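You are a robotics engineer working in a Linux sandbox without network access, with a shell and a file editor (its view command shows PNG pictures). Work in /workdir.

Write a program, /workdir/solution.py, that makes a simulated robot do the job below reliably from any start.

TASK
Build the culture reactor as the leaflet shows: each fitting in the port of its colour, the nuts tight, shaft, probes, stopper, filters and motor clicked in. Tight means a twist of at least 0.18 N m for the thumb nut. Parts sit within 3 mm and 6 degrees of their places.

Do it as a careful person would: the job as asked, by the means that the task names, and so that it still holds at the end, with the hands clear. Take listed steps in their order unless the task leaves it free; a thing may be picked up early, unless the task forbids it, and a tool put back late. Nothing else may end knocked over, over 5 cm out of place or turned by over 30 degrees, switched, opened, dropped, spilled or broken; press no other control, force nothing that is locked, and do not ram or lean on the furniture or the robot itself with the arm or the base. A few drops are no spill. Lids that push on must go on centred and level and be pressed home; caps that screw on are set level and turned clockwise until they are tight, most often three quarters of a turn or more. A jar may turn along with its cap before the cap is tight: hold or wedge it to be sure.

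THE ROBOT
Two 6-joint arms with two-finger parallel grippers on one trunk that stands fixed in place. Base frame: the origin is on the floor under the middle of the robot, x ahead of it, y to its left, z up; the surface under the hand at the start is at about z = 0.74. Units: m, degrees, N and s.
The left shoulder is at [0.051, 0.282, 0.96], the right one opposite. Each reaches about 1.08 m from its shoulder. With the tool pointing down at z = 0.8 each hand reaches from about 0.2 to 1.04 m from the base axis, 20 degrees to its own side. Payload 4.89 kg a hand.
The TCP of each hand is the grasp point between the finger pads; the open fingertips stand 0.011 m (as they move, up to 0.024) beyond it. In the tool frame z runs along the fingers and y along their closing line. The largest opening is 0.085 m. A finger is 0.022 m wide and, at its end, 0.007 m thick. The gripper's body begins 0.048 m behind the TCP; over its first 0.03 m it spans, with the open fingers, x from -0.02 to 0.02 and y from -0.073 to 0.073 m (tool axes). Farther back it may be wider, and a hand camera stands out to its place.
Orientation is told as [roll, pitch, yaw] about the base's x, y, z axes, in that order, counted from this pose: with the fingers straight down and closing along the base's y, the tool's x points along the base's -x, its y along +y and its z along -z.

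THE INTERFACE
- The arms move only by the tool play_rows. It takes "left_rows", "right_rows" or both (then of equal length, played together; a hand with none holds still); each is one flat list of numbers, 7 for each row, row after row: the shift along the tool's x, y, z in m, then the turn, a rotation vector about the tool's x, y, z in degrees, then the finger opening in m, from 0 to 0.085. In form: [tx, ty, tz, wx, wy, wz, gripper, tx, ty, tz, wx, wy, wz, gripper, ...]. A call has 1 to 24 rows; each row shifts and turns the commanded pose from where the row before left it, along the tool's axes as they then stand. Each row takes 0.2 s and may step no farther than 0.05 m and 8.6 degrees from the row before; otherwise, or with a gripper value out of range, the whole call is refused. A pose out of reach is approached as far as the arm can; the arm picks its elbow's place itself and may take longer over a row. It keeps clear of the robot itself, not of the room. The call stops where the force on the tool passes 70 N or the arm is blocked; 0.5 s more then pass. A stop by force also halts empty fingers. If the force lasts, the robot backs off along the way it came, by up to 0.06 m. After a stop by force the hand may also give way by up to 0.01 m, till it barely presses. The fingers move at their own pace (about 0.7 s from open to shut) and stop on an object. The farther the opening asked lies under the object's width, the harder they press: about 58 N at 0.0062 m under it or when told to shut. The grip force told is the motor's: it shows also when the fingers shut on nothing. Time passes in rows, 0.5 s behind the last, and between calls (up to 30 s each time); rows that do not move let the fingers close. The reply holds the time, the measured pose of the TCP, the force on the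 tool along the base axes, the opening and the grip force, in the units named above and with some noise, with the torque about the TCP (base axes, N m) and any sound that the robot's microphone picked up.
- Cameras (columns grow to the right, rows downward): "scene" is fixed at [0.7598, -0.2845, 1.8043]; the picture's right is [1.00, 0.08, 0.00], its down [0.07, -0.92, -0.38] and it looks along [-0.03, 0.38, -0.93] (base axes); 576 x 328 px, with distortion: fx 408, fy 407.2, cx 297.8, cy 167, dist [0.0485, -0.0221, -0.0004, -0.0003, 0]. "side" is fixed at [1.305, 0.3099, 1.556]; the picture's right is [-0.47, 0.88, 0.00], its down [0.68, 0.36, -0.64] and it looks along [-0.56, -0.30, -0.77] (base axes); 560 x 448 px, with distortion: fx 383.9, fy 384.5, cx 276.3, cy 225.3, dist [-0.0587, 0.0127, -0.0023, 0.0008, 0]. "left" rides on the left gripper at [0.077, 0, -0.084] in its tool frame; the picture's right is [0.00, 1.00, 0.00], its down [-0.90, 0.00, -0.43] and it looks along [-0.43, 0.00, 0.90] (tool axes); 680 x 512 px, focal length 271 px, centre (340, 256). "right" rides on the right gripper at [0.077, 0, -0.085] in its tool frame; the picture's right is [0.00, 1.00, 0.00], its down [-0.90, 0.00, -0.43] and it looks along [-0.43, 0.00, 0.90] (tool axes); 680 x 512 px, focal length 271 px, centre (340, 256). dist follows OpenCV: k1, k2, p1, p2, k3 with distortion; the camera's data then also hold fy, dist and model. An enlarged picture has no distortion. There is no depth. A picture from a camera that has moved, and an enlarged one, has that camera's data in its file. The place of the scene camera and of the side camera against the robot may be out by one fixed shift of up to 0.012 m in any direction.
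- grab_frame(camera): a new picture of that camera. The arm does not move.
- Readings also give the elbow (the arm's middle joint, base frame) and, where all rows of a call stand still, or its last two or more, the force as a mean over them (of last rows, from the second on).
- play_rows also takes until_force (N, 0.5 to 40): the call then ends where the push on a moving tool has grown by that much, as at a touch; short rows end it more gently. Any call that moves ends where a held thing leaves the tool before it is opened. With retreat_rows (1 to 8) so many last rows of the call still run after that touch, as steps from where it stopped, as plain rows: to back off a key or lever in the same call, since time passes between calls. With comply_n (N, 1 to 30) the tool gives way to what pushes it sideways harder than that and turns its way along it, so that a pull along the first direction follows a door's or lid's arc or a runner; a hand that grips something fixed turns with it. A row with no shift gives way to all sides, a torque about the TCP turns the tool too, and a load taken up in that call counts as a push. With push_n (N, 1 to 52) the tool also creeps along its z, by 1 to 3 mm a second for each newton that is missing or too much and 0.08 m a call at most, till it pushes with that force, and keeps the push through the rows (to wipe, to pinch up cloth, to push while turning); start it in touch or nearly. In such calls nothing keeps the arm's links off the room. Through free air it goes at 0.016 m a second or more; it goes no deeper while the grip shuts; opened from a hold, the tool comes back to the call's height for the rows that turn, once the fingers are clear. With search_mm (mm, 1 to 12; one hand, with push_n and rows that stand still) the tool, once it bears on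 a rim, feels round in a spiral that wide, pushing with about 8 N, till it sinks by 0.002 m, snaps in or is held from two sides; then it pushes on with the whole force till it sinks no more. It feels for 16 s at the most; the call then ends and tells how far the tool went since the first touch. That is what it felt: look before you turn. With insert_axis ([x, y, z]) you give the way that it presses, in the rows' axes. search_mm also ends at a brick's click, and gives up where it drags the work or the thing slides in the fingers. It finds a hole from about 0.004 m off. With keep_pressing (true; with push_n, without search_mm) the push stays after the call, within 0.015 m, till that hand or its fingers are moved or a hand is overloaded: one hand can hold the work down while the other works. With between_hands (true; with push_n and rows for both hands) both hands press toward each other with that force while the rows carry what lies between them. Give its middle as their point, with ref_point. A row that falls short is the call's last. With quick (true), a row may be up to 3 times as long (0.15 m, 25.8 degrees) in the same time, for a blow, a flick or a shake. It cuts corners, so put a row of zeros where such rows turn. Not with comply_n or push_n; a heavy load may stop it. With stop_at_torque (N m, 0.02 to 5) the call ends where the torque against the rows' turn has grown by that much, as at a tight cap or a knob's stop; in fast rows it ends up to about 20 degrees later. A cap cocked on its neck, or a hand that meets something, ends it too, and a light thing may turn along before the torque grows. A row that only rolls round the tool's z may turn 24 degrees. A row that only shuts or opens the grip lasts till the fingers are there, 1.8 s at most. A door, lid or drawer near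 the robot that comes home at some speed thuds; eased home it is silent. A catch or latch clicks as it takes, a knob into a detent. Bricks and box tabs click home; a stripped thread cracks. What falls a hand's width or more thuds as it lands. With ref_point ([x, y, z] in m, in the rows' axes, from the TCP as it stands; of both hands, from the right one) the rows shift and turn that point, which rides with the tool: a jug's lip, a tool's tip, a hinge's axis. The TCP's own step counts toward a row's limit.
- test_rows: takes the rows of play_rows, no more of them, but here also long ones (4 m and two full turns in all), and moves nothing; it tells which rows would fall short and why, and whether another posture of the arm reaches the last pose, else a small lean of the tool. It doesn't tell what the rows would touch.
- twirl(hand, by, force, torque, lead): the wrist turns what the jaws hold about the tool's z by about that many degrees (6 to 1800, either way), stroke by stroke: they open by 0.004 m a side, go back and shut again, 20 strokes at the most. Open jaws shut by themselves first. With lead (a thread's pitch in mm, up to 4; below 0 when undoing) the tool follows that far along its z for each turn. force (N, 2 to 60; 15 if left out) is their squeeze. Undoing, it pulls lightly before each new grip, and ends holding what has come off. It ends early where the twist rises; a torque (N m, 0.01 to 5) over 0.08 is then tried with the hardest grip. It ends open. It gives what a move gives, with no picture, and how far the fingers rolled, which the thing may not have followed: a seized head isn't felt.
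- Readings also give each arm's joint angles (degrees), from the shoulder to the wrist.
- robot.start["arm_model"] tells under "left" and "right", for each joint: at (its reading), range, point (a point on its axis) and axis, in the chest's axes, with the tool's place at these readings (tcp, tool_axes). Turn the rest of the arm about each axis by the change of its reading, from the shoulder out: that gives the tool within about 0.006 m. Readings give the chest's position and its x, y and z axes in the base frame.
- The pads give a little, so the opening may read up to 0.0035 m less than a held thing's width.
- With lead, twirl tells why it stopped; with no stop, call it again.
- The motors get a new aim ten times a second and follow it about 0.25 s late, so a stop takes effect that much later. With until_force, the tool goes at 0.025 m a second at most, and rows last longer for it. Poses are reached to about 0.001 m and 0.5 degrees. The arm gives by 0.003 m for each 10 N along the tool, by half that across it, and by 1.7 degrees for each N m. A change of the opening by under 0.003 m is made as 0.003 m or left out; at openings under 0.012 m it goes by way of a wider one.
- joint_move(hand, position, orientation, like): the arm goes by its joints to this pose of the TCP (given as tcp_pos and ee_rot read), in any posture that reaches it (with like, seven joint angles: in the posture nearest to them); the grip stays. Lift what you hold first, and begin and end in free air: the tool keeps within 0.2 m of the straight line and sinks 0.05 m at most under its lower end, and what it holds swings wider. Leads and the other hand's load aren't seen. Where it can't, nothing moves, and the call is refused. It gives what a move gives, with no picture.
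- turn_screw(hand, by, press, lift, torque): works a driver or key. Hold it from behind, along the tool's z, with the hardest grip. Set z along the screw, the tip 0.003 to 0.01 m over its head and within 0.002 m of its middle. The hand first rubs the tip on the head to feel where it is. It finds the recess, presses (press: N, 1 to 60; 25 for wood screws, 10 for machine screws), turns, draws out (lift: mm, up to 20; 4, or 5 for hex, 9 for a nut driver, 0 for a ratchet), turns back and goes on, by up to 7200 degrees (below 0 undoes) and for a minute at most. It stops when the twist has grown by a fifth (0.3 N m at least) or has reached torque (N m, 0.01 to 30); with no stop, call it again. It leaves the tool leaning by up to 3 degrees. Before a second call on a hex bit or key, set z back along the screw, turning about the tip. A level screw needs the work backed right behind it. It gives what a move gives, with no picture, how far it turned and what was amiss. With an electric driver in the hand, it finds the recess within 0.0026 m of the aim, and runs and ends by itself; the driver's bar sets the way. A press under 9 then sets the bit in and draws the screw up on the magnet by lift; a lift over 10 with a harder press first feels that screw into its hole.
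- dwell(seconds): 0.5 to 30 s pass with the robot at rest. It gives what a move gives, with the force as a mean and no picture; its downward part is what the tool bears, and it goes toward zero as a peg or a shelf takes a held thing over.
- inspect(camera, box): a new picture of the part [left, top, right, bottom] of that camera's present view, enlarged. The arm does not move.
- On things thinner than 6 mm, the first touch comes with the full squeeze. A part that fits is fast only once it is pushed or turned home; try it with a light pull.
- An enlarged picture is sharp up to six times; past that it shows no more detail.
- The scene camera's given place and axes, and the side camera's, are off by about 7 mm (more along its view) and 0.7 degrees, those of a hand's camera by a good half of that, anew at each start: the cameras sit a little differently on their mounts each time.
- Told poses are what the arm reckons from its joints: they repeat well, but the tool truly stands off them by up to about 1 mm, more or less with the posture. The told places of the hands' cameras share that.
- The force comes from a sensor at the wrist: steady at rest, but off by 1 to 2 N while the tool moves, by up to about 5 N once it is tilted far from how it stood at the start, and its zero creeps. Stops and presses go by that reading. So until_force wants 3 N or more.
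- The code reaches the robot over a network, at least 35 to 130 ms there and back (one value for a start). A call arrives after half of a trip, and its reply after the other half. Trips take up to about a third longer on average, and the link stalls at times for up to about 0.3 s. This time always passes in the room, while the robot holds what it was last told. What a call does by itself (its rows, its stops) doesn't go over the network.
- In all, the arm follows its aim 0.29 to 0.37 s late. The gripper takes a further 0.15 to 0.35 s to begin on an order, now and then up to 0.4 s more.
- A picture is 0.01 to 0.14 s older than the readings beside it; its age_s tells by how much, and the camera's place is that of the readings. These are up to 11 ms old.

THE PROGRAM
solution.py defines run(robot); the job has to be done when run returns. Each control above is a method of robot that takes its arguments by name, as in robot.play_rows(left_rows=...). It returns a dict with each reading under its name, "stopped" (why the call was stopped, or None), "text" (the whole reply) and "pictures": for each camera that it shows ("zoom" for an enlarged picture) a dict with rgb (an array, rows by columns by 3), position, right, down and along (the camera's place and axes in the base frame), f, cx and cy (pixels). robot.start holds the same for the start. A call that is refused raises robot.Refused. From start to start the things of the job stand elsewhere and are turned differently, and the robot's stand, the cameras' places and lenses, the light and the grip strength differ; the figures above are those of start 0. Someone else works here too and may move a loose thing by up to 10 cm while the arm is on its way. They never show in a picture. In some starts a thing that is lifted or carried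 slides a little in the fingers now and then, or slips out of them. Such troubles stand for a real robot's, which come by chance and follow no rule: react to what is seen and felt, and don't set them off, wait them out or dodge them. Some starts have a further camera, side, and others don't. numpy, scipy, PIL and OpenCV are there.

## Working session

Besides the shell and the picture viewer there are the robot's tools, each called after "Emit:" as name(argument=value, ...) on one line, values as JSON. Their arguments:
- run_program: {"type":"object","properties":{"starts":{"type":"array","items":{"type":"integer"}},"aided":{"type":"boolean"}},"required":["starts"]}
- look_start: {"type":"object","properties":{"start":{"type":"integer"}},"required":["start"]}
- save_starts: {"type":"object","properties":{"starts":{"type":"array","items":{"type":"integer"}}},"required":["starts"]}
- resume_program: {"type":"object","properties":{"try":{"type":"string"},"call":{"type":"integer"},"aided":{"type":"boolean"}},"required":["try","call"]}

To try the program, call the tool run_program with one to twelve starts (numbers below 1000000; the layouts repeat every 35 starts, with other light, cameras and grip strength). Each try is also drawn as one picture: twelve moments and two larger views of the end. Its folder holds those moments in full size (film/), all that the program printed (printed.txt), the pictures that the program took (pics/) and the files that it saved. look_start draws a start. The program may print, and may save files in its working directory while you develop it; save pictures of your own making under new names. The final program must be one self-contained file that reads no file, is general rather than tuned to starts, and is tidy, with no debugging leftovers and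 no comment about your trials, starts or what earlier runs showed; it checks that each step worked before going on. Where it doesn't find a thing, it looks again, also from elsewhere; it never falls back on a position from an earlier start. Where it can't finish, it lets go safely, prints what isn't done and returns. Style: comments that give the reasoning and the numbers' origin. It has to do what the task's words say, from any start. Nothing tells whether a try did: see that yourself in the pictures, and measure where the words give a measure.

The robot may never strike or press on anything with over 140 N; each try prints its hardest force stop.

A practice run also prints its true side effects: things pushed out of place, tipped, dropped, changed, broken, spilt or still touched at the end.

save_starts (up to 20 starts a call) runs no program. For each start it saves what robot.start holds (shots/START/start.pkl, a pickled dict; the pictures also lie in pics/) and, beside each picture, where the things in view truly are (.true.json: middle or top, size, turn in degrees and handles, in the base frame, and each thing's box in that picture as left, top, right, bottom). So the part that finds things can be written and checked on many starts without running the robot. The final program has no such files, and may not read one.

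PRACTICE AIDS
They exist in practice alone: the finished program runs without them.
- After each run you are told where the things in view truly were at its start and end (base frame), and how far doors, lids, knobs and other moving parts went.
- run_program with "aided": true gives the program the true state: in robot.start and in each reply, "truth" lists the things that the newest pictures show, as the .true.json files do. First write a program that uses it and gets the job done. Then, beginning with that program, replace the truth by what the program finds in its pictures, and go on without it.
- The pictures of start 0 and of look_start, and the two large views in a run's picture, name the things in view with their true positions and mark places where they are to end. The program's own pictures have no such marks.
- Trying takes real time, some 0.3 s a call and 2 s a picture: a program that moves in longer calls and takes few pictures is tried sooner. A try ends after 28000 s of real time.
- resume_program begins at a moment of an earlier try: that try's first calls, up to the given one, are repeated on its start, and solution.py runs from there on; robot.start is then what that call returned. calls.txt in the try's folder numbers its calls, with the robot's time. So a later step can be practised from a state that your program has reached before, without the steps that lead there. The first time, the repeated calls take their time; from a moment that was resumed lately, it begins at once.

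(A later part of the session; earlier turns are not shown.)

```bash
cd /workdir/dev; cat p6_hand.py
```

```text
from p5_survey import *


# ---------------------------------------------------------------- handling one part

PAD = 11 * MM  # half a finger's width
ALL_ROUND = range(0, 360, 10)
LEANS = (0, 12, 22, 30, 38, 45, 52, 60, 75, 90, 105, 120)  # between the fingers and the part's axis
SLACK, RELEASE = 9 * MM, 7 * MM  # how much wider than the part the fingers are when they come and when they leave
HOVER = 30 * MM  # how high over its seat's mouth a part waits while it is looked at
FINE = (1.2 * MM, 0.6 * MM, 0.3 * MM)  # distances over which edges are sought in close pictures
TWIST = 0.18  # N m: what the task calls tight
PRESENT = 0.3  # least agreement of a part that is really there; a bare bench gives about 0.1
CLEAR = 0.45  # below this, a part that is there may still lie otherwise than thought


class Seat:
    """Where a part belongs: its pose in the host's frame (no host: the bench), how far it slides in, and how
    far short of the end the hand lets go of it."""

    def __init__(self, host, local, depth=0, short=0):
        self.host, self.local, self.depth, self.short = host, local, depth * MM, short * MM

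    @property
    def T(self):
        return self.host.T @ self.local if self.host else self.local

    @property
    def mouth(self):
        return self.T[:3, 3] + self.depth * UP


def grasps(thing, steepest):
    """Poses of the hand in the part's frame, those most nearly along its axis first, and the part's frames to
    try them in: all round if it stands, else those that have the hand more or less on top."""
    kind, lows, flip = thing.kind, thing.kind.lows, np.eye(4)
    lying = 25 < thing.tilt < 155
    frames = spins(thing.T, bearing(-thing.T[2, :3]) + np.array([0, -8, 8, -15, 15, -22, 22, -30, 30]) if lying else ALL_ROUND)
    if thing.tilt >= 155:  # on its head, it is taken from the other end
        lows, flip = [5 * MM], pose(kind.length * UP, turn((0, 1, 0), 180))
    closed, floor = hand_shape(round(kind.width / MM) + 1), thing.foot[2] + 2 * MM
    floor += 1.5 * MM * (floor > TABLE + 6 * MM)  # other tops are less well known than the bench
    for lean, low in itertools.product(LEANS, lows):
        sin, cos = math.sin(math.radians(lean)), abs(math.cos(math.radians(lean)))
        # How far the pads' leading corner passes the axis. On a lying part the tips have to stay off the bench,
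        # and a shallow grasp lets the hand roll toward one finger.
        passes = [PAD * cos + 12 * MM * sin]
        if lying:
            spare = apply(frames[0], (12 * MM * sin, 0, low + PAD * sin))[2] - floor
            spare -= PAD * abs(math.cos(math.radians(lean - thing.tilt + 90)))
            deepest = passes[0] + min(spare, 0) / math.sin(math.radians(thing.tilt))
            passes = [deepest, 4 * MM] if deepest > 5.5 * MM else [deepest] if deepest > 2 * MM else []
        for beyond, axes in itertools.product(passes, [hand_axes(180, -lean), hand_axes(0, lean)][:2 if lean else 1]):
            grasp = flip @ pose((beyond - PAD * cos, 0, low + PAD * sin) - tip_length(kind.width) * axes[:, 2], axes)
            x, _, z = apply(inverse(grasp), kind.core).T
            borne = ((np.abs(x) < PAD) & (z < tip_length(kind.width) - 1 * MM)).sum()  # mm of it between the pads
            clear = closed.distance(apply(inverse(grasp), kind.shape.skin), MM).min() > 0
            if borne >= 4 and clear and angle(grasp[:3, 2], -UP) < steepest + 1:
                yield frames, grasp


def way_out(thing):
    """How far a part must be lifted straight up: 40 mm off the bench, and 125 out of a hole and past its neighbours."""
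    return 0.125 if thing.name in RACK and thing.tilt < 25 or thing.middle[2] > TABLE + 0.03 else 0.04


class Hand(Arm):
    def __init__(self, *basics):
        super().__init__(*basics)
        self.shunned = []  # poses in which the hand failed to take a part
        self.pressed = []  # the parts that it has pressed on
        self.misses = 0  # how often it has set out to put in the part that it holds

    # ---- choosing grasps

    def stances(self, frames, grasp, opening, rise, thing, point=None, least=TIGHT):
        """Those of the part's frames in which the hand can take up the grasp and rise from it, best first:
        with more room, a free sight of the point, and less turning of the wrist."""
        if not len(frames):
            return
        poses = frames @ grasp
        joints, able = self.linkage.joints(poses)
        able &= self.linkage.joints(raised(poses, rise))[1] & (poses[:, 2, 2] < -0.45)
        for T in self.shunned:
            able &= (np.abs(poses - T)[:, :3] > [0.25, 0.25, 0.25, 0.01]).any((1, 2))
        if not able.any():
            return
        frames, poses, joints = frames[able], poses[able], joints[able]
        room = self.room(poses, opening, [thing])
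        merit = np.minimum(room, 8 * MM) - 0.5 * MM * np.abs(joints[:, 5] - self.linkage.joints(self.aim)[0][0, 5])
        merit -= 1 * MM * (np.abs(joints[:, 5]) > 2.7) + 1 * MM * (joints[:, 2] < 0.35)  # near the joints' ends
        if point is not None:
            merit += 3 * MM * self.sees(raised(poses, rise), point, [thing])
        for k in np.argsort(-merit):
            if room[k] > least and self.open_above(poses[k], opening, [thing], least):
                yield frames[k]

    def stance(self, *conditions, **more):
        return next(self.stances(*conditions, **more), None)

    def takes(self, thing, steepest=180):
        """The grasps in which the hand can take the part from where it is."""
        for frames, grasp in grasps(thing, steepest):
            starts = self.stances(frames, grasp, thing.kind.width + SLACK, way_out(thing), thing, thing.middle)
            for frame in itertools.islice(starts, None if thing.kind.keyed else 1):
                yield inverse(thing.T) @ frame @ grasp

    def puts(self, thing, grasp, seat, least=TIGHT):
        """The part's frame at the seat in which the hand can best let go of it, or None."""
        frames = spins(raised(seat.T, seat.short), [0] if thing.kind.keyed else ALL_ROUND)
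        rise = seat.depth - seat.short + HOVER
        return self.stance(frames, grasp, thing.kind.width + RELEASE, rise, thing, seat.mouth, least)

    def plan(self, thing, seat, steepest):
        """A grasp that serves both where the part is and at the seat, or None."""
        return next((grasp for grasp in self.takes(thing, steepest) if self.puts(thing, grasp, seat) is not None), None)

    # ---- taking a part

    def miss(self, thing, why):
        """Gives up on the part's place, and on that of the rack or holder that it stood in."""
        thing.lost = True
        if thing.carrier and not thing.carrier.kind and thing.carrier.name != 'base':
            thing.carrier.lost = True
        raise Trouble(why)

    def fit(self, thing, views, poses, reach):
        """Fits a part that rests somewhere to close pictures, and gives it with its agreement. It may lean a little
        where it stands in a hole."""
        others = self.world.apart_from(thing)
        seen = fit_part(thing.name, poses, views, others, reach)
        refine({seen: freedom(2 * MM, 0.2 * MM, 3, 0.7 if thing.carrier else 0)}, views, others, FINE)
        return seen, agreement(seen, views[-1:], others)[0][0] * possible(seen, others)

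    def accept(self, thing, seen, score, view):
        log('fit', thing.name, mm(seen.middle), 'by', mm(seen.middle - thing.middle), 'tilt %.1f' % seen.tilt, 'agree %.2f' % score, (seen, view))  # dev
        if score < PRESENT:
            self.miss(thing, f'the {thing.name} is not where it was')
        thing.T = seen.T

    def examine(self, thing):
        """Measures the part from above, and gives the picture. End-on, a rod looks much like the hole that it
        stands in, so it is seen from a slant."""
        radius, kind = thing.shape.ball[1], thing.kind
        view = self.peer(thing, thing.middle, radius + 14 * MM, radius + 0.16, slant=30 if thing.carrier else 10)
        yaws = (-4, 0, 4) if kind.keyed or thing.tilt > 5 else range(0, kind.period or 1, 15)
        poses = [pose(thing.middle, turn(UP, yaw)) @ pose(-thing.middle) @ thing.T for yaw in yaws]
        seen, score = self.fit(thing, [view], poses, (6 if thing.carrier else 12) * MM)
        if not thing.carrier and not kind.keyed:  # from close by, it may plainly rest in another way than thought
            other, better = self.fit(thing, [view], poses_on(thing.foot, kind, kind.rests), 12 * MM)
            log('  rests %.2f %.2f' % (score, better), 'differ %.0f' % angle(other.T[:3, 2], seen.T[:3, 2]))  # dev
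            if better > score + 0.04:
                seen, score = other, better
            if PRESENT / 2 < score < CLEAR and self.scrutinise([thing], thing.foot):
                return view
        self.accept(thing, seen, score, view)
        return view

    def scrutinise(self, things, place):
        """Looks at the place from three sides for any of the parts, resting or else leaning in any way on what
        is there. Tells whether it found one."""
        others, yaw = self.world.apart_from(*things), bearing(place - self.linkage.foot)
        reach = max(22 * MM, *[thing.kind.length / 2 + 8 * MM for thing in things])
        radius = reach + max(thing.shape.ball[1] for thing in things)
        views = [self.peer(things[0], place + 0.015 * UP, radius, 0.15 + radius, yaw + aside, 25) for aside in (0, 110, -110)]
        levels = [shelf[0, 2] for shelf in self.world.shelves() if abs(shelf[0, 2] - place[2]) < 0.05
                  and cv2.pointPolygonTest(cv2.convexHull(shelf[:, :2].astype(np.float32)), place[:2], True) > -reach]
        best = 0, None, None
        for leaning in (False, True):
            for thing, z in itertools.product({t.name: t for t in things}.values(), levels):
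                tilts = range(8, 180, 8 if thing.shape.ball[1] > 0.03 else 16) if leaning else thing.kind.rests
                seen = fit_part(thing.name, poses_on((*place[:2], z), thing.kind, tilts), views, others, reach, leaning)
                refine({seen: freedom(1 * MM, 1 * MM * leaning, 3, 3 * leaning)}, views, others, FINE)
                score = loose_agreement(seen, views, others, 1 * MM) * possible(seen, others)
                log('  scrutiny', thing.name, leaning, mm(seen.middle), 'tilt %.0f agree %.2f' % (seen.tilt, score))  # dev
                best = max(best, (score - 0.03 * leaning, thing, seen), key=lambda trial: trial[0])
            if best[0] > CLEAR + 0.1:
                break
        score, thing, seen = best
        log('scrutinised', mm(place), '%.2f' % score, *[(seen, view) for view in views if seen])  # dev
        if score > CLEAR - 0.05:
            thing.T, thing.carrier, thing.lost = seen.T, None, False
        return score > CLEAR - 0.05

    def close_on(self, thing):
        self.move(grip=0, still=2)
        if not thing.kind.narrowest - 3 * MM < self.opening < thing.kind.width + 1 * MM:  # the pads give a little
            log('  opening', mm(self.opening))  # dev
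            self.move(grip=thing.kind.width + SLACK, still=1)
            self.rise(0.04)
            self.miss(thing, f'the fingers did not close on the {thing.name} as they should')

    def pick(self, thing, grasp, view):
        kind = thing.kind
        self.shunned.append(thing.T @ grasp)
        self.go(raised(thing.T @ grasp, 0.04), grip=kind.width + SLACK)
        views = [view, self.look(thing.middle, thing.shape.ball[1] + 6 * MM)]
        self.accept(thing, *self.fit(thing, views, [thing.T], 3 * MM), views[1])
        if any(self.steer(raised(thing.T @ grasp, height), until_force=7) for height in (12 * MM, 0)):
            self.rise(0.04)
            self.miss(thing, f'the fingers met something on their way to the {thing.name}')
        self.close_on(thing)
        log('grip', mm(self.opening), dm(thing.T @ grasp, self.at), self.force)  # dev
        # The pads centre the part between them and lay its axis along their faces.
        hold = inverse(self.at) @ thing.T
        square = Rotation.align_vectors([hold[:3, 2] * (1, 0, 1)], [hold[:3, 2]])[0].as_matrix()
        rotation = square @ hold[:3, :3]
        self.hold = pose(apply(hold, kind.touched) * (1, 0, 1) - rotation @ kind.touched, rotation)
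        self.held, self.heard, self.misses, thing.carrier = thing, '', 0, None
        self.shunned.clear()
        self.lift(way_out(thing))

    def lift(self, height):
        """Lifts the held part straight up or, from under something, after the shortest sidestep that frees it."""
        start, ways = raised(self.aim, 3 * MM), []
        for length, way in [(0, 0), *itertools.product((5, 10, 20, 40, 70), range(0, 360, 20))] * (self.held.tilt > 15):
            aside = shifted(start, length * MM * heading(way))
            path = np.concatenate([line(start, aside), line(aside, raised(aside, height))])
            ways.append((self.laden_room(path, self.opening).min() - length * MM / 100, aside))
            if ways[-1][0] > -1 * MM:
                break
        if len(ways) > 1:
            log('  sidestep', dm(start, max(ways, key=lambda way: way[0])[1])[0], mm([ways[0][0], max(w[0] for w in ways)]))  # dev
            self.play([start, max(ways, key=lambda way: way[0])[1]], step=0.005, until_force=10)
        self.rise(height)

    # ---- putting it in

    def study_hold(self):
        """Measures how the part sits in the fingers. One picture tells little of its distance from the camera, so
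        the part is taken to be near where it was gripped, unless it has plainly slid or swung: tells which."""
        thing, others, kind = self.held, self.world.apart_from(self.held), self.held.kind
        view = self.look(thing.middle, thing.shape.ball[1] + 8 * MM)
        (x, y, z), pivot = self.at[:3, :3].T, apply(thing.T, kind.touched)
        across, step = np.cross(y, thing.T[:3, 2]), math.degrees(1.4 * MM / thing.shape.ball[1])

        def best(T, shifts, tolerance):
            """The larger a change, the more clearly it has to show: by 0.005 for each degree or mm."""
            way = np.linalg.norm(apply(T, kind.touched) + shifts - pivot, axis=1) / MM
            scores = agreement(thing.moved(T), [view], others, shifts, tolerance)[0]
            scores -= 0.005 * (angle(T[:3, 2], thing.T[:3, 2]) + way)
            return scores.max(), shifted(T, shifts[scores.argmax()])

        def fitted(T, slide, swing):
            trial = thing.moved(T)
            columns = [[*shift, 0, 0, 0] for shift in (slide * x, 0.4 * MM * y, slide * z)]
            columns += [[*np.cross(w, trial.middle - pivot), *w] for w in np.radians([swing * y, swing * across, 3 * T[:3, 2]])]
            refine({trial: np.array(columns).T}, [view], others, FINE)
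            return best(trial.T, np.zeros((1, 3)), 0.4 * MM)

        def search(poses, shifts, count, *freedoms):
            trials = sorted((best(T, shifts, 0.6 * MM) for T in poses), key=lambda trial: -trial[0])
            return max((fitted(T, *freedoms) for T in [thing.T, *[T for _, T in trials[:count]]]), key=lambda fit: fit[0])
        slides = shift_grid(0.01, 0.8 * MM, x, z)
        spun = spins(thing.T, np.arange(-24, 25, round(2 * step)) if kind.period else [0])
        if kind.keyed:  # too many turns to try each with every swing
            spun = [thing.T, max(spun, key=lambda T: best(T, slides, 1.2 * MM)[0])]
        slid = search([pose(pivot, turn(y, swing) @ turn(across, roll)) @ pose(-pivot) @ T for T in spun
                       for swing in np.arange(-16, 16, step) for roll in (-step, 0, step)], slides, 8, 2 * MM, 4)
        kept = search([thing.T], shift_grid(1.6 * MM, 0.4 * MM, *view.T[:3, :2].T), 1, 0.4 * MM, 1.2)
        changed = slid[0] > kept[0] + 0.06
        log('hold', '%.2f' % kept[0], dm(thing.T, kept[1]), 'SLID' if changed else 'slid', '%.2f' % slid[0], dm(thing.T, slid[1]), (thing.moved((slid if changed else kept)[1]), view))  # dev
        thing.T = (slid if changed else kept)[1]
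        self.hold = inverse(self.at) @ thing.T
        return changed

    def sight(self, seat):
        """Corrects the host's place by what shows round the mouth of the seat, from the posture in which the
        part goes in; the arm's own errors are then the same in the picture and in the move."""
        host, others = self.world.whole(seat.host)
        view = self.look(seat.mouth, max(0.028, 1.3 * self.held.shape.box[1, 0]))
        refine({host: freedom(1.5 * MM, yaw=0.3)}, [view], others, (2 * MM, *FINE))
        score, length = agreement(host, [view], others)
        log('sight', host.name, dm(seat.host.T, host.T), 'agree %.2f of %.0f' % (score[0], length / MM), (host, view))  # dev
        if score[0] > PRESENT:
            self.world.move(seat.host, host.T)
        elif length > 0.03:  # with less than that in view, the picture tells nothing either way
            self.world.one('rack' if seat.host.name == 'rack' else 'base').lost = True
            raise Trouble(f'the {host.name} is not where it was')

    def place(self, seat):
        """Takes the held part to the seat and slides it in as far as a light push goes. Gives its turn there."""
        thing = self.held
        self.misses += 1

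        def above(height):
            return raised(seat.T @ spin @ inverse(self.hold), height)

        def gap():
            return thing.T[2, 3] - seat.T[2, 3] - seat.short
        for _ in range(2):
            frame = self.puts(thing, inverse(self.hold), seat, least=0.5 * MM)
            if frame is None:
                raise Trouble(f'the {thing.name} cannot be put in as it is held')
            spin = inverse(raised(seat.T, seat.short)) @ frame
            self.go(above(seat.depth + HOVER))
            if not self.study_hold():
                break
        if seat.host:
            self.sight(seat)
        self.heard = ''
        for height in (seat.depth + 12 * MM, seat.depth + 3 * MM, seat.short - 2.5 * MM):
            stopped = self.steer(above(height), until_force=6)
            log('  down', mm(height), dm(above(0), self.at), self.force, stopped and 'STOP', self.heard)  # dev
            if stopped:
                break
        if seat.host and gap() > 4 * MM:
            self.push(8, search_mm=3.5)
            log('  SEARCH', dm(above(0), self.at), self.force, self.heard)  # dev
        if gap() > (4 if seat.host else 13) * MM and not self.clicked():
            self.rise(seat.depth - seat.short + HOVER - gap())
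            raise Trouble(f'the {thing.name} did not go in')
        return spin

    def push(self, newtons, path=(), **options):
        """Pushes straight down, then eases off: the arm gives by 0.3 mm a newton, so its aim is that much too deep."""
        down = [float(value) for value in -self.aim[2, :3]]
        if not self.play(path, still=0 if len(path) else 8, push_n=newtons, insert_axis=down, **options):
            log('    pushed', self.force)  # dev
            self.aim = raised(self.at, -0.3 * MM * newtons)
            self.play([self.at])

    def release(self, seat, spin):
        thing, self.held = self.held, None
        self.move(grip=thing.kind.width + RELEASE, still=1)
        thing.T, thing.carrier, thing.kind = seat.T @ spin, seat.host, KINDS[thing.name]
        self.rise(0.045)

    def clicked(self):
        return 'snap' in self.heard or 'click' in self.heard

    def press(self, thing):
        """Presses on the part's top with shut fingertips, harder each time, till it clicks. Push fits take up
        to 45 N by the task's description."""
        grasp = pose((0, 0, thing.kind.length + tip_length(0)), FINGERS_DOWN)
        frame = self.stance(spins(thing.T, ALL_ROUND), grasp, 0, 0.02, thing)
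        if frame is None:
            raise Trouble(f'the top of the {thing.name} cannot be reached')
        top = frame @ grasp
        self.go(raised(top, 0.02), grip=0)
        self.steer(raised(top, 8 * MM))
        if not self.steer(raised(top, -5 * MM), until_force=5):
            self.rise(0.04)
            self.miss(thing, f'the top of the {thing.name} was not felt')
        log('  touch', dm(top, self.at), self.force, self.heard)  # dev
        for newtons in (20, 35, 50):
            if not self.clicked():
                self.push(newtons)
                log('  press', newtons, dm(top, self.at), self.force, self.heard)  # dev
        self.pressed.append(thing)
        self.rise(0.03)
        self.move(grip=thing.kind.width + RELEASE, still=1)

    def confirm(self, thing, seat):
        """Makes sure by a picture, if need be by a second one from the side, that the part sits in its seat."""
        top, radius = apply(thing.T, (0, 0, thing.kind.length - 8 * MM)), max(0.025, 1.2 * thing.shape.box[1, 0])
        others = self.world.apart_from(thing)
        shifts = np.arange(-2 * MM, seat.depth + 2 * MM, 0.5 * MM)[:, None] * UP
        poses, views = spins(thing.T, range(0, thing.kind.period % 360 or 1, 10)), [self.look(top, radius)]
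        for second in (False, True):
            if second:
                views.append(self.peer(thing, top, radius, 0.16, bearing(-self.aim[:3, 0]) + 90, slant=30))
            seen = thing.moved(best_poses(thing, poses, views, others, shifts, 0.6 * MM)[0])
            refine({seen: freedom(0.5 * MM, 1 * MM, 2, 0.5)}, views, others, FINE)
            there, high = agreement(seen, views, others)[0][0] > PRESENT, seen.T[2, 3] - seat.T[2, 3]
            log('confirm', thing.name, mm(seen.T[:3, 3] - seat.T[:3, 3]), 'agree %.2f' % agreement(seen, views, others)[0][0], (seen, views[-1]))  # dev
            if there and high < 2.5 * MM:
                return
        if there:
            thing.T, thing.carrier = seen.T, None
            raise Trouble(f'the {thing.name} sits {high / MM:.0f} mm too high')
        thing.lost = True
        raise Trouble(f'the {thing.name} is not in its seat')

    # ---- the nuts, and things that have to be slid

    def tighten(self, nut):
        """Screws the nut down in strokes of the wrist, with the tool's axis on the stud."""
        grasp = pose((0, 0, 7 * MM + tip_length(nut.kind.width)), FINGERS_DOWN)
        opening = nut.kind.width + 8 * MM
        start = nut.T @ grasp
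        roll = math.degrees(self.linkage.joints(start)[0][0, 5])
        sweep = spins(start, roll + np.arange(-156, 157, 12))  # clockwise, from one end of the joint to the other
        clear = self.linkage.joints(sweep)[1] & (self.room(sweep, opening, [nut, nut.carrier]) > TIGHT)
        runs = [list(run) for free, run in itertools.groupby(range(len(sweep)), lambda k: clear[k]) if free]
        sweep = sweep[max(runs, key=len, default=[])]
        if len(sweep) < 5:
            raise Trouble('there is no room to turn the thumb nut')
        self.go(raised(sweep[0], 0.025), grip=opening)
        if any(self.steer(raised(sweep[0], height), until_force=7) for height in (12 * MM, 0)):
            self.rise(0.04)
            raise Trouble('the fingers met something on their way to the thumb nut')

        def reached():
            return np.abs(sweep[:, :3, 0] - self.aim[:3, 0]).sum(1).argmin()

        def rolls():
            """The sweep about the tool's z as it now stands: only rows that do nothing but roll may turn 24 degrees."""
            return spins(self.aim, 12 * (np.arange(len(sweep)) - reached()))
        # Fast strokes run it down till it drags on the gasket. From there it is turned step by step, till the
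        # twist has three times read half as much again as what counts as tight; in the grip it jitters by 0.05.
        snug, proofs = False, 0
        for _ in range(math.ceil(9 * 360 / 12 / (len(sweep) - 1))):  # the thread is 6 turns long
            idle = self.torque[2]
            self.close_on(nut)
            snug = snug or self.play(rolls()[1:], degrees=23.9, stop_at_torque=0.1)
            twists = []  # dev
            for T in rolls()[reached() + 1:]:
                self.move([T], degrees=23.9, still=2)
                proofs += self.torque[2] - idle > 1.5 * TWIST
                twists.append('%.2f' % (self.torque[2] - idle))  # dev
                if proofs == 3:
                    break
            log('  stroke', len(sweep), mm(self.opening), dm(nut.T @ grasp, self.at)[0], *twists)  # dev
            self.move(grip=opening, still=1)
            if proofs == 3:
                break
            self.move(rolls()[:reached()][::-1], degrees=23.9, still=2)
        self.rise(0.04)
        if proofs < 3:
            raise Trouble('the thumb nut did not get tight')

    def drag(self, base, shift):
        """Slides the base over the bench by its vessel's wall, at its leading side so that it does not swing round."""
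        wall, opening = (VESSEL_OUTSIDE + VESSEL_INSIDE) / 2 * MM, 22 * MM
        grips = [(frame, pose((wall, 0, VESSEL_TOP * MM), hand_axes(yaw))) for frame in spins(base.T, ALL_ROUND) for yaw in (90, -90)]
        for frame, grasp in sorted(grips, key=lambda grip: -grip[0][:3, 0] @ shift):
            ends = (frame, None), (shifted(frame, shift), base)
            if all(self.stance(end[None], grasp, opening, 0.04, ignore) is not None for end, ignore in ends):
                break
        else:
            raise Trouble('the base cannot be gripped')
        self.go(raised(frame @ grasp, 0.04), grip=opening)
        if any(self.steer(raised(frame @ grasp, height), until_force=7) for height in (0.026, 0)):
            self.rise(0.04)
            self.miss(base, 'the fingers met something on their way to the base')
        self.move(grip=0, still=2)
        before = self.at[:3, 3]
        self.play([shifted(self.aim, shift)], step=0.005, until_force=35)  # it slides at about 13 N
        log('drag', mm(shift), mm(self.at[:3, 3] - before), mm(self.opening), self.force)  # dev
        self.world.move(base, shifted(base.T, (self.at[:3, 3] - before) * (1, 1, 0)))
        self.aim = self.at
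        self.move(grip=opening, still=3)
        self.rise(0.04)

    def pull(self, plate, shift):
        """Slides the head plate over the bench with shut fingertips pressed on its leading edge, which is some
        60 mm nearer than its boss. Tells whether there was a way to."""
        edge = apply(plate.T, PLATE_TOP * MM * UP) + 0.056 * unit(shift)
        for lean, side in itertools.product(LEANS[:8], (1, -1)):
            axes = hand_axes(90 - 90 * side, lean * side)
            grasp = pose(PAD * math.sin(math.radians(lean)) * UP - tip_length(0) * axes[:, 2], axes)
            for frame in self.stances(spins(pose(edge), ALL_ROUND), grasp, 0, 0.02, plate):
                path = line(frame @ grasp, shifted(frame @ grasp, shift))
                if self.linkage.reaches(path) and self.room(path, 0, [plate]).min() > TIGHT and self.open_above(path[-1], 0, [plate]):
                    self.go(raised(frame @ grasp, 0.02), grip=0)
                    self.steer(raised(frame @ grasp, 8 * MM))
                    self.steer(raised(frame @ grasp, -3 * MM), until_force=5)
                    self.push(12, [shifted(self.aim, shift)], step=0.005)  # four times the plate's weight
                    self.rise(0.03)
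                    plate.lost = True
                    return True
        return False

    def shove(self, thing, shift):
        """Pushes a part that cannot be gripped where it lies: with a finger's flat back, or with both fingers
        a little apart, so that it stays before them. Where something stands close by, the fingers may meet the
        part off its middle or near its top. Tells whether there was a way to."""
        way, opening = unit(shift), min(thing.kind.width / 3, 9 * MM)
        side, body, half = np.cross(UP, way), thing.skin - thing.foot, 7.5 * MM + opening / 2
        corners = np.array(list(itertools.product((-PAD, 0, PAD), (-half, 0, half), [tip_length(opening)])))
        slants = sorted(itertools.product((0, 20, -20, 40, -40), (0, 20, -20, 35, -35)), key=lambda slant: math.hypot(*slant))
        axes = np.array([pose(rotation=hand_axes(bearing(way) + yaw, *slant)) for slant in slants for yaw in (0, 180, 90, 270)])
        tips = corners @ axes[:, :3, :3].transpose(0, 2, 1)
        axes[:, :3, 3] = -np.c_[tips[:, 4, :2], tips[..., 2].min(1)]
        for height, aside, back in itertools.product((4 * MM, body[:, 2].max() - 3.5 * MM), (0, 7 * MM, -7 * MM), (0.018, 0.032)):
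            met = body[(np.abs(body @ side - aside) < 14 * MM) & (body[:, 2] > height)]
            if not len(met):
                continue
            starts = shifted(axes, thing.foot + ((met @ way).min() - back) * way + aside * side + height * UP)
            starts = starts[self.linkage.joints(starts)[1] & (self.world.clearance(tips + starts[:, None, :3, 3], [], 0.01).min(1) > TIGHT)]
            for start in starts[self.room(starts, opening) > TIGHT][:8] if len(starts) else ():
                path = line(start, shifted(start, shift + (back - PAD) * way))
                if (self.linkage.reaches(path) and self.room(path, opening, [thing]).min() > TIGHT
                        and self.open_above(start, opening) and self.open_above(path[-1], opening, [thing])):
                    self.go(raised(start, 0.04), grip=opening)
                    if not self.steer(start, until_force=7):
                        self.play(path, step=0.005, until_force=7)
                    log('shoved', thing.name, mm(shift), mm([height, aside, back]), 'slant %.0f' % angle(-start[:3, 2], UP), dm(start, self.at)[0])  # dev
                    thing.T = shifted(thing.T, max((self.at - start)[:3, 3] @ way - back + PAD, 0) * way)
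                    self.play([shifted(self.aim, -4 * MM * way)])
                    self.rise(0.04)
                    return True
        return False
```

```bash
cd /workdir/dev; cat p7_job.py
```

```text
from p6_hand import *


# ---------------------------------------------------------------- the whole job

# Points of the bench that the left hand looks at, with its yaw and lean; the right hand's are mirrored.
SURVEY = ((0.62, 0.38, 0, -8), (0.86, 0.45, 75, 0), (0.98, 0.36, 0, 14), (0.92, 0.10, -30, 14), (0.68, 0.08, -90, -8),
          (0.42, 0.08, -150, -8), (0.40, 0.30, -150, -8))
NEAR = 0.805  # from this distance to the base's middle, the arm works all three studs with the fingers down
ATTEMPTS, SEARCHES = 8, 9  # how many tries and how many surveys of the bench one step may take
CLICKS = ('stirrer shaft', 'blanking stopper', 'temperature probe', 'oxygen probe', 'acidity probe', 'filter', 'motor')
FITTINGS = {'blanking stopper': ('black', 14), 'temperature probe': ('yellow', 60), 'oxygen probe': ('blue', 70),
            'acidity probe': ('red', 70), 'vent condenser': ('orange', 40), 'air pipe': ('green', 75)}  # port, stem

# The leaflet's steps: the part, what it goes on, and its Seat. The lower rings are let go early,
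# where the palm is still clear of the shaft's top, and slide down the rest.
STEPS = [('stirrer shaft', 'base', (0, 0, BEARING_FLOOR), 18, 0),
         ('steel impeller', 'stirrer shaft', (0, 0, 18), 103, 26),
         ('spacer sleeve', 'stirrer shaft', (0, 0, 37), 84, 14),
         ('plastic impeller', 'stirrer shaft', (0, 0, 57), 64, 0),
         ('head plate', 'base', (0, 0, VESSEL_TOP), 38, 0),
         *[('thumb nut', 'base', (*round_about(STUD_CIRCLE, a), VESSEL_TOP + PLATE_TOP), 16, 6) for a in STUD_ANGLES],
         ('drive coupling', 'stirrer shaft', (0, 0, 107), 14, 0),
         *[(name, 'head plate', (*round_about(PORT_CIRCLE, PORTS[port]), COLLAR_TOP - stem), stem, 0)
           for name, (port, stem) in FITTINGS.items()],
         ('filter', 'vent condenser', (0, 0, 77), 9, 0),
         ('filter', 'air pipe', (0, 0, 112), 9, 0),
         ('motor', 'head plate', (0, 0, 13), 29, 0)]


class Job:
    def __init__(self, robot):
        self.robot, self.world = robot, World()
        self.hands = [Hand(robot, side, self.world) for side in ('left', 'right')]
        self.base, self.builder = self.world.one('base'), None
        self.ready = False  # whether the base is within reach and measured
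        self.surveys, self.fitted = 0, []

    def use(self, hand):
        """Only one hand is over the bench at a time."""
        for other in self.hands:
            if other is not hand:
                other.park()
        return hand

    def on_bench(self):
        """The small parts that lie about."""
        return [t for t in self.world.things if t.kind and not t.carrier and t.name not in BIG
                and not any(hand.held is t for hand in self.hands)]

    # ---- finding things

    def survey(self):
        """Pictures of the whole bench from 0.48 m above it, each time from somewhat different places."""
        views, aside = [], 0.06 * heading(135 * self.surveys) * (self.surveys > 0)
        self.surveys += 1
        for hand in sorted(self.hands, key=lambda hand: hand is (self.builder or self.hands[0])):
            for x, y, yaw, lean in SURVEY:
                point = aside + (x, y * hand.sign, TABLE)
                T = viewpoint(point, yaw * hand.sign, lean, 8, 0.48 / math.cos(math.radians(lean + 8)))
                if hand.linkage.reaches(T):
                    self.use(hand).go(T, grip=OPEN)
                    hand.move(still=1)
                    views.append(hand.picture([140, 0, 540, 301]))  # the part that is clear of the fingers
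        return views

    def nearest_hand(self, point):
        """The building hand, whose camera is known best, unless the point is far from it."""
        return self.use(min(self.hands, key=lambda hand: flat_distance(point, hand.linkage.foot) - 0.1 * (hand is self.builder)))

    def find_lost(self):
        world = self.world
        for again in range(3):
            if not any(thing.lost for thing in world.things):
                break
            self.ready &= not self.base.lost
            for thing in self.on_bench():  # as a last resort: one part may have been taken for another
                thing.lost |= again == 2
            views = self.survey()
            find_big_things(views, world)
            if self.builder:  # the reactor hides much from afar
                for yaw in (0, 90, 180, 270):
                    with contextlib.suppress(Trouble):
                        views.append(self.use(self.builder).peer(self.base, self.base.middle, 0.17, 0.38, yaw, 25))
            found = find_small_parts(views, world, self.on_bench())
            log('survey', [(t.name[:5], mm(t.middle[:2])) for t in world.things[1:] if t.name in BIG], 'LOST' * any(t.lost for t in world.things), [t.name for t in world.things if t.lost], views)  # dev
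            for thing in found if self.builder else ():  # what has fallen may lie in any way
                with contextlib.suppress(Trouble):
                    self.nearest_hand(thing.middle).examine(thing)
            places = Plan(views).clutter([t for t in world.things[1:] if not t.lost], world.shelves())
            log('clutter', mm(places[:8]))  # dev
            for _ in range(4):
                lost = [thing for thing in world.things if thing.lost and thing.name not in BIG]
                if lost and places:
                    with contextlib.suppress(Trouble):
                        self.nearest_hand(places[0]).scrutinise(lost, places[0])
                    places = [place for place in places if np.linalg.norm((place - places[0]) * (1, 1, 0.3)) > 0.02]

    def take_stock(self):
        for hand in self.hands:
            hand.rise(CRUISE + 0.01 - hand.aim[2, 3])
        self.find_lost()
        rack = self.world.one('rack')
        self.builder = min(self.hands, key=lambda hand: max(flat_distance(self.base.middle, hand.linkage.foot),
                                                            flat_distance(rack.middle, hand.linkage.foot) - 0.06))

    def measure_base(self, yaws):
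        """Measures the base; from several sides, also how the camera sits on its mount."""
        hand, (seen, others) = self.use(self.builder), self.world.whole(self.base)
        top = apply(seen.T, (0, 0, VESSEL_TOP * MM))
        outward = bearing(top - hand.linkage.foot)
        views = [hand.peer(self.base, top, 0.1, distance, outward + yaw, slant)
                 for yaw, (distance, slant) in zip(yaws, itertools.cycle([(0.19, 25), (0.28, 10)]))]
        seen.T = best_poses(seen, spins(seen.T, range(-12, 13, 2)), views, others, shift_grid(0.015, 1.5 * MM), 1.5 * MM)[0]
        if agreement(seen, views, others, tolerance=1.5 * MM)[0][0] < PRESENT:
            hand.miss(self.base, 'the base is not where it was')
        arms = [hand] if len(views) > 2 else []
        refine({seen: freedom(3 * MM, yaw=2)}, views, others, (2 * MM, *FINE, 0.3 * MM), arms)
        log('base', mm(seen.T[:3, 3]), '%.2f' % bearing(seen.T[:, 0]), dm(self.base.T, seen.T), 'agree %.2f %.2f' % (agreement(seen, views, others)[0][0], agreement(seen, views, others, tolerance=1.5 * MM)[0][0]), dm(np.eye(4), hand.camera_fix), *[(seen, v) for v in views])  # dev
        hand.calibrated |= bool(arms)
        self.world.move(self.base, seen.T)

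    # ---- making room

    def space(self, points, ignore):
        """How far each place on the bench is from the nearest thing or from the edge."""
        skins = np.concatenate([thing.skin[::3, :2] for thing in self.world.apart_from(*ignore)])
        return np.minimum(KDTree(skins).query(points[:, :2])[0], self.world.inside_bench(points) - 0.005)

    def free_spots(self, thing, ignore=()):
        """Places on the bench within reach of the building arm, those that are roomy and near the part first."""
        grid = np.mgrid[0.3:1:0.015, -0.5:0.6:0.015].reshape(2, -1).T
        grid = grid[[0.4 < flat_distance(point, self.builder.linkage.foot) < 0.89 for point in grid]]
        room = self.space(grid, [thing, *ignore]) - thing.shape.ball[1]
        merit = np.minimum(room, 0.08) - 0.1 * np.linalg.norm(grid - thing.middle[:2], axis=1)
        spots = []
        for k in np.argsort(-merit):
            if room[k] > 0.006 and all(flat_distance(grid[k], spot) > 0.05 for spot in spots):
                spots.append(grid[k])
        return spots[:16]

    def rack_seat(self, thing):
        return Seat(self.world.one('rack'), rack_place(thing.name), RACK_TOP - RACK_FLOOR)

    def placings(self, hand, thing, grasp, spot, tilts, new=lambda T: True):
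        """The seats on the spot in which the hand can set the part down with that grasp, its axis at one of the tilts."""
        kind, opening = thing.kind, thing.kind.width + RELEASE
        if spot is None:
            if hand.puts(thing, grasp, self.rack_seat(thing)) is not None:
                yield self.rack_seat(thing)
            return
        for tilt in tilts:
            for spin in np.array([90, 270][:2 if tilt else 1]) - bearing(grasp[:3, 1]):  # keeps the closing line level
                rest = kind.rest(tilt, spin)
                frames = np.array([standing(*spot, yaw=yaw) @ rest for yaw in ALL_ROUND])
                for frame in hand.stances(frames[list(map(new, frames))], grasp, opening, HOVER, thing):
                    yield Seat(None, frame)
                    if not tilt and not kind.keyed:
                        break

    def laying(self, hand, thing, grasp):
        """A seat on the bench in which the part is upright if it can stand, and else flat, or as nearly so as the
        grasp allows; it topples the rest of the way."""
        best, spots = 0 if thing.kind.stands else thing.kind.rests[0], self.free_spots(thing)[:8]
        tilts = sorted([best, *range(10, 180, 10)], key=lambda tilt: abs(tilt - best))
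        tilts = [tilt for tilt in tilts if abs(tilt - angle(grasp[:3, 2], -UP)) < 63]
        return next((seat for tilt in tilts for spot in spots for seat in self.placings(hand, thing, grasp, spot, [tilt])), None)

    def relocation(self, thing, suits, spots):
        """A hand, a grasp and a seat that suits, on one of the spots; the spot None is the part's hole in the rack."""
        def way(T):
            return tuple(np.round(3 * T[:3, 1 if thing.kind.keyed else 2]))
        takes, kind = {}, thing.kind
        tilts = [0] * bool(kind.stands) + kind.rests[:1] * (not kind.period)
        for hand in self.hands:  # with the fingers as nearly straight down as may be, a few for each lean
            every = sorted(hand.takes(thing), key=lambda grasp: round((thing.T @ grasp)[2, 2], 2))
            leans = itertools.groupby(every, lambda grasp: round(grasp[2, 2], 2))
            takes[hand] = [grasp for _, same in leans for grasp in itertools.islice(same, 2 if thing.kind.keyed else 3)]
        for spot in spots:
            tried = set()
            for hand in sorted(self.hands, key=lambda hand: hand is not self.builder):
                for grasp in takes[hand]:
                    for seat in self.placings(hand, thing, grasp, spot, tilts, lambda T: way(T) not in tried):
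                        if way(seat.T) not in tried and suits(seat.T):
                            return hand, grasp, seat
                        tried.add(way(seat.T))
        return None

    def relocate(self, thing, suits, spots=None):
        """Sets the part down in a pose that suits, if there is a way to."""
        spots = spots or [None] * (thing.name in RACK and not thing.carrier) + self.free_spots(thing)
        return self.transfer(thing, lambda: self.relocation(thing, suits, spots))

    def transfer(self, thing, plan):
        """Moves the part as the plan says, if that gives a hand, a grasp and a seat."""
        view = None
        for _ in range(3):  # the plan is made again once the hand that is to take the part has measured it
            found = plan()
            if not found:
                return False
            hand, grasp, seat = found
            if view and view.arm is hand:
                break
            view = self.use(hand).examine(thing)
        log('relocate', thing.name, hand.side, mm(seat.T[:2, 3]), 'lean %.0f' % angle(-grasp[:3, 2], UP), 'tilt %.0f to %.0f' % (thing.tilt, angle(seat.T[:3, 2], UP)))  # dev
        hand.pick(thing, grasp, view)
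        hand.release(seat, hand.place(seat))
        return True

    def rough_move(self, thing):
        """A hand, a grasp and a seat that get the part into the open and no less upright, pinched wherever it can be."""
        usual, best = KINDS[thing.name], (np.inf, None, None)
        hands = sorted(self.hands, key=lambda hand: flat_distance(thing.middle, hand.linkage.foot))
        for hand, thing.kind in itertools.product(hands, [usual, *usual.pinches]):
            # For a part that stands, the grasp most nearly along its axis; for one that lies, most nearly across it.
            takes = sorted(hand.takes(thing), key=lambda grasp: grasp[2, 2] if usual.stands else abs(grasp[2, 2]))
            for grasp in takes[:3]:
                seat = self.laying(hand, thing, grasp)
                amiss = abs(angle(seat.T[:3, 2], UP) - 90 * (not usual.stands)) if seat else np.inf
                best = min(best, (amiss, thing.kind, (hand, grasp, seat)), key=lambda option: option[0])
            if best[0] < 15:
                break
        thing.kind = best[1] or usual
        return best[2]

    def shift_roughly(self, thing):
        try:
            if not self.transfer(thing, lambda: self.rough_move(thing)):
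                return False
        finally:
            if not any(hand.held for hand in self.hands):
                thing.kind = KINDS[thing.name]
        self.nearest_hand(thing.middle).examine(thing)
        return True

    def dig_out(self, thing):
        """Takes away a part that stands close to the end of this one that is less hemmed in."""
        movable = [t for t in self.on_bench() + self.world.laden(self.world.one('rack'))[1:] if t is not thing]
        ends = apply(thing.T, np.array([[0.1], [0.9]]) * thing.kind.length * UP)
        end = min(ends, key=lambda end: sum(math.exp(-flat_distance(t.middle, end) / 0.03) for t in self.world.apart_from(thing)))
        near = sorted(movable, key=lambda t: flat_distance(t.middle, end))
        return any(self.shift_roughly(t) for t in near if flat_distance(t.middle, end) < 0.06)

    def put_down(self, hand, anyhow=False):
        """Puts the held part back in its hole in the rack or, failing that, on a free spot."""
        thing, grasp = hand.held, inverse(hand.hold)
        seats = self.placings(hand, thing, grasp, None, []) if thing.name in RACK and not anyhow else iter(())
        seat = next(seats, None) or self.laying(hand, thing, grasp)
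        if seat is None:
            raise Trouble(f'there is nowhere to put the {thing.name} down')
        log('put down', thing.name, mm(seat.T[:3, 3]))  # dev
        self.use(hand).release(seat, hand.place(seat))

    def clear_away(self, things, points):
        """Moves the things to where they are well away from all the points."""
        tree = KDTree(points[:, :2])
        for thing in things:
            if not self.relocate(thing, lambda T: tree.query(thing.moved(T).skin[:, :2])[0].min() > 0.04):
                raise Trouble(f'the {thing.name} cannot be moved out of the way')

    def make_room(self, thing, suits):
        """Clears the spot with the fewest small parts on it, of those to which the part could then be moved."""
        small = [t for t in self.on_bench() if t is not thing]
        everything, radius = self.world.things, thing.shape.ball[1]

        def blockers(spot):
            return [t for t in small if flat_distance(t.middle, spot) < radius + t.shape.ball[1] + 0.01]
        for spot in sorted(self.free_spots(thing, small), key=lambda spot: len(blockers(spot))):
            self.world.things = self.world.apart_from(*blockers(spot))
            found = self.relocation(thing, suits, [spot])
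            self.world.things = everything
            if found:
                self.clear_away(blockers(spot), shift_grid(radius, 0.01) + (*spot, 0))
                return self.relocate(thing, suits, [spot])
        return False

    def could(self, thing, seat, steepest):
        """A test of whether the building hand could take the part to the seat from a given pose."""
        def test(T):
            before, thing.T = thing.T, T
            grasp = self.builder.plan(thing, seat, steepest)
            thing.T = before
            return grasp is not None
        return test

    def draw_base_near(self):
        """Finds the shortest slide that brings the base within reach, clears its way and slides it."""
        base, foot, options = self.base, self.builder.linkage.foot, []
        if flat_distance(base.middle, foot) < NEAR + 0.012 or self.world.one('head plate').carrier:
            return
        things = [t for t in self.world.apart_from(base) if not t.carrier]
        skins = [apply(inverse(base.T), t.skin[::3])[:, :2] for t in things]
        for shift in shift_grid(0.22, 0.01):
            if NEAR - 0.04 < flat_distance(base.middle + shift, foot) < NEAR:
                way = np.linspace(0.2, 1, 5)[:, None, None] * (shift @ base.T[:3, :3])[:2]
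                blockers = [t for t, skin in zip(things, skins) if within(skin - way, base.shape.box[:, :2], 0.012).any()]
                if all(t.kind for t in blockers):
                    options.append((np.linalg.norm(shift) + 0.05 * len(blockers), shift, blockers))
        if not options:
            raise Trouble('there is no room to bring the base within reach')
        _, shift, blockers = min(options, key=lambda option: option[0])
        log('draw', mm(shift), [t.name for t in blockers])  # dev
        self.clear_away(blockers, np.concatenate([base.skin + k * shift for k in (0.5, 1)]))
        self.measure_base([0])
        self.builder.drag(base, shift)

    def draw_plate_near(self, plate):
        """Pulls the plate, which no hand can lift from where it lies, as far toward an arm as its way is clear."""
        hand = min(self.hands, key=lambda hand: flat_distance(plate.middle, hand.linkage.foot))
        far = flat_distance(plate.middle, hand.linkage.foot)
        self.use(hand).examine(plate)
        for shift in sorted(shift_grid(0.1, 0.02), key=lambda shift: flat_distance(plate.middle + shift, hand.linkage.foot)):
            if flat_distance(plate.middle + shift, hand.linkage.foot) > far - 0.02:
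                return
            way = raised(line(plate.T, shifted(plate.T, shift)), 0.01)
            if self.world.room(plate.shape, way, [plate]).min() > 0.01 and hand.pull(plate, shift):
                log('pulled', mm(shift))  # dev
                raise Trouble('the head plate had to be pulled nearer')

    def push_clear(self, thing):
        """Pushes a part that lies awkwardly toward where there is more room and an arm is nearer."""
        shifts = np.array([length * heading(way) for way in range(0, 360, 15) for length in (0.03, 0.06, 0.09, 0.13, 0.17)])
        ends = thing.middle + shifts
        far = np.min([np.linalg.norm((ends - hand.linkage.foot)[:, :2], axis=1) for hand in self.hands], 0)
        merit = np.minimum(self.space(ends, [thing]), 0.08) - 0.15 * np.linalg.norm(shifts, axis=1) - np.maximum(far - 0.87, 0) / 2
        hindered = min(self.world.room(thing.shape, raised(thing.T[None], 3 * MM), [thing])[0], 0) - 2 * MM
        for k in np.argsort(-merit)[:60]:
            way = raised(line(thing.T, shifted(thing.T, shifts[k])), 3 * MM)
            if self.world.inside_bench(ends[k]) > 0.05 and self.world.room(thing.shape, way, [thing]).min() > hindered:
                for hand in self.hands:
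                    if self.use(hand).shove(thing, shifts[k]):
                        hand.examine(thing)
                        return True
        return False

    # ---- building

    def fetch(self, thing, seat):
        """Gets the part into the building hand, in a grasp that serves for the seat."""
        hand = self.builder
        direct = self.could(thing, seat, thing.kind.lean)
        for remedy in range(9):
            if direct(thing.T):
                view = self.use(hand).examine(thing)
                grasp = hand.plan(thing, seat, thing.kind.lean)
                if grasp is not None:
                    log('pick', thing.name, 'lean %.0f' % angle(-grasp[:3, 2], UP), mm(grasp[:3, 3]))  # dev
                    return hand.pick(thing, grasp, view)
            if self.relocate(thing, direct) or self.make_room(thing, direct):
                continue
            if thing.kind.keyed:
                self.draw_plate_near(thing)
            # Failing that, it is first laid so that it can be stood up from there.
            stand = self.rack_seat(thing) if thing.name in RACK else Seat(None, standing(*self.free_spots(thing)[0]))
            standable = self.could(thing, stand, 60)
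            if thing.tilt >= 25 and not thing.kind.period and not standable(thing.T) and self.relocate(thing, standable):
                continue
            if remedy % 4 < 3 and self.shift_roughly(thing):
                continue
            on_top = thing.foot[2] > TABLE + 0.03  # from there, a push would only drop it once more
            remedies = [self.dig_out, self.push_clear] if on_top else [self.push_clear, self.dig_out]
            if thing.kind.keyed or thing.carrier or not any(free(thing) for free in remedies):
                break
        for hand in self.hands:
            hand.shunned.clear()
        thing.lost = not thing.carrier  # it may lie otherwise than thought
        raise Trouble(f'there is no way to bring the {thing.name} to its place')

    def fit_in(self, thing, seat):
        """Takes the step up from wherever it stands: the part loose, in the hand, or in its seat."""
        hand = self.builder
        if thing.carrier is seat.host:
            thing.T = seat.T
        else:
            if hand.held is not thing:
                self.fetch(thing, seat)
            spin = self.use(hand).place(seat)
            if thing.name in CLICKS and not hand.clicked() and angle(hand.aim[:3, 2], -UP) < 8:
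                hand.push(28)  # with much more it would slide in the fingers
                log('  push', hand.force, hand.heard)  # dev
            hand.release(seat, spin)
        if thing.name in CLICKS and not hand.clicked():
            self.use(hand).press(thing)
        if thing.name == 'thumb nut':
            self.use(hand).tighten(thing)
        self.use(hand).confirm(thing, seat)
        # What has twice borne more than any push fit takes, and sits right, is home even if no click was heard.
        if thing.name in CLICKS and not hand.clicked() and hand.pressed.count(thing) < 2:
            raise Trouble(f'the {thing.name} did not click')
        self.fitted.append(thing)

    def choose(self, name):
        """The part of that name to go on with: one already under way, else the nearest."""
        parts = [t for t in self.world.named(name) if t not in self.fitted and not t.lost]
        if not parts:
            raise Trouble(f'the {name} cannot be found')
        return min(parts, key=lambda t: (t is not self.builder.held, t not in self.world.laden(self.base),
                                         flat_distance(t.middle, self.builder.linkage.foot)))

    def step(self, name, host, at, depth, short):
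        seat, surveys = Seat(self.world.one(host), pose(np.array(at) * MM), depth, short), self.surveys
        self.builder.heard = ''
        for attempt in range(ATTEMPTS):
            if self.surveys >= surveys + SEARCHES:
                break
            try:
                for thing in self.world.named(name):  # what slipped right over its seat may have dropped in
                    if thing.lost and flat_distance(thing.T[:3, 3], seat.mouth) < 0.015 and not thing.kind.keyed:
                        thing.T, thing.carrier = seat.T, seat.host
                self.find_lost()
                for hand in self.hands:  # a part in the hand gets one more try as it is held
                    if hand.held and (hand is not self.builder or hand.held.name != name or hand.misses > 1):
                        self.put_down(hand, anyhow=hand.misses > 2)
                if not self.ready or attempt == 3:
                    self.draw_base_near()
                    self.measure_base([0, 80, 150, -150, -80])
                    self.ready = True
                return self.fit_in(self.choose(name), seat)
            except Exception as trouble:  # whatever it was, a new look and another attempt beat stopping half way
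                print(f'{name}, attempt {attempt + 1}: {trouble}')
                log('TROUBLE', trouble, *[__import__('traceback').format_exc()[-600:]] * (not isinstance(trouble, Trouble)))  # dev
        raise Trouble(f'the {name} could not be fitted')

    def stand_back(self):
        """Leaves the hands empty and clear of the bench."""
        for hand in self.hands:
            for _ in range(3):
                with contextlib.suppress(Trouble):
                    if hand.held:
                        self.put_down(hand)
                    hand.park()

    def stages(self):  # dev
        return [self.take_stock, *[functools.partial(self.step, *step) for step in STEPS]]  # dev


def run(robot):
    job = Job(robot)
    try:
        job.take_stock()
        for step in STEPS:
            job.step(*step)
        print('The reactor is built.')
    except Trouble as trouble:
        print(f'Stopped: {trouble}. Not fitted:', ', '.join(step[0] for step in STEPS[len(job.fitted):]))
    job.stand_back()
```

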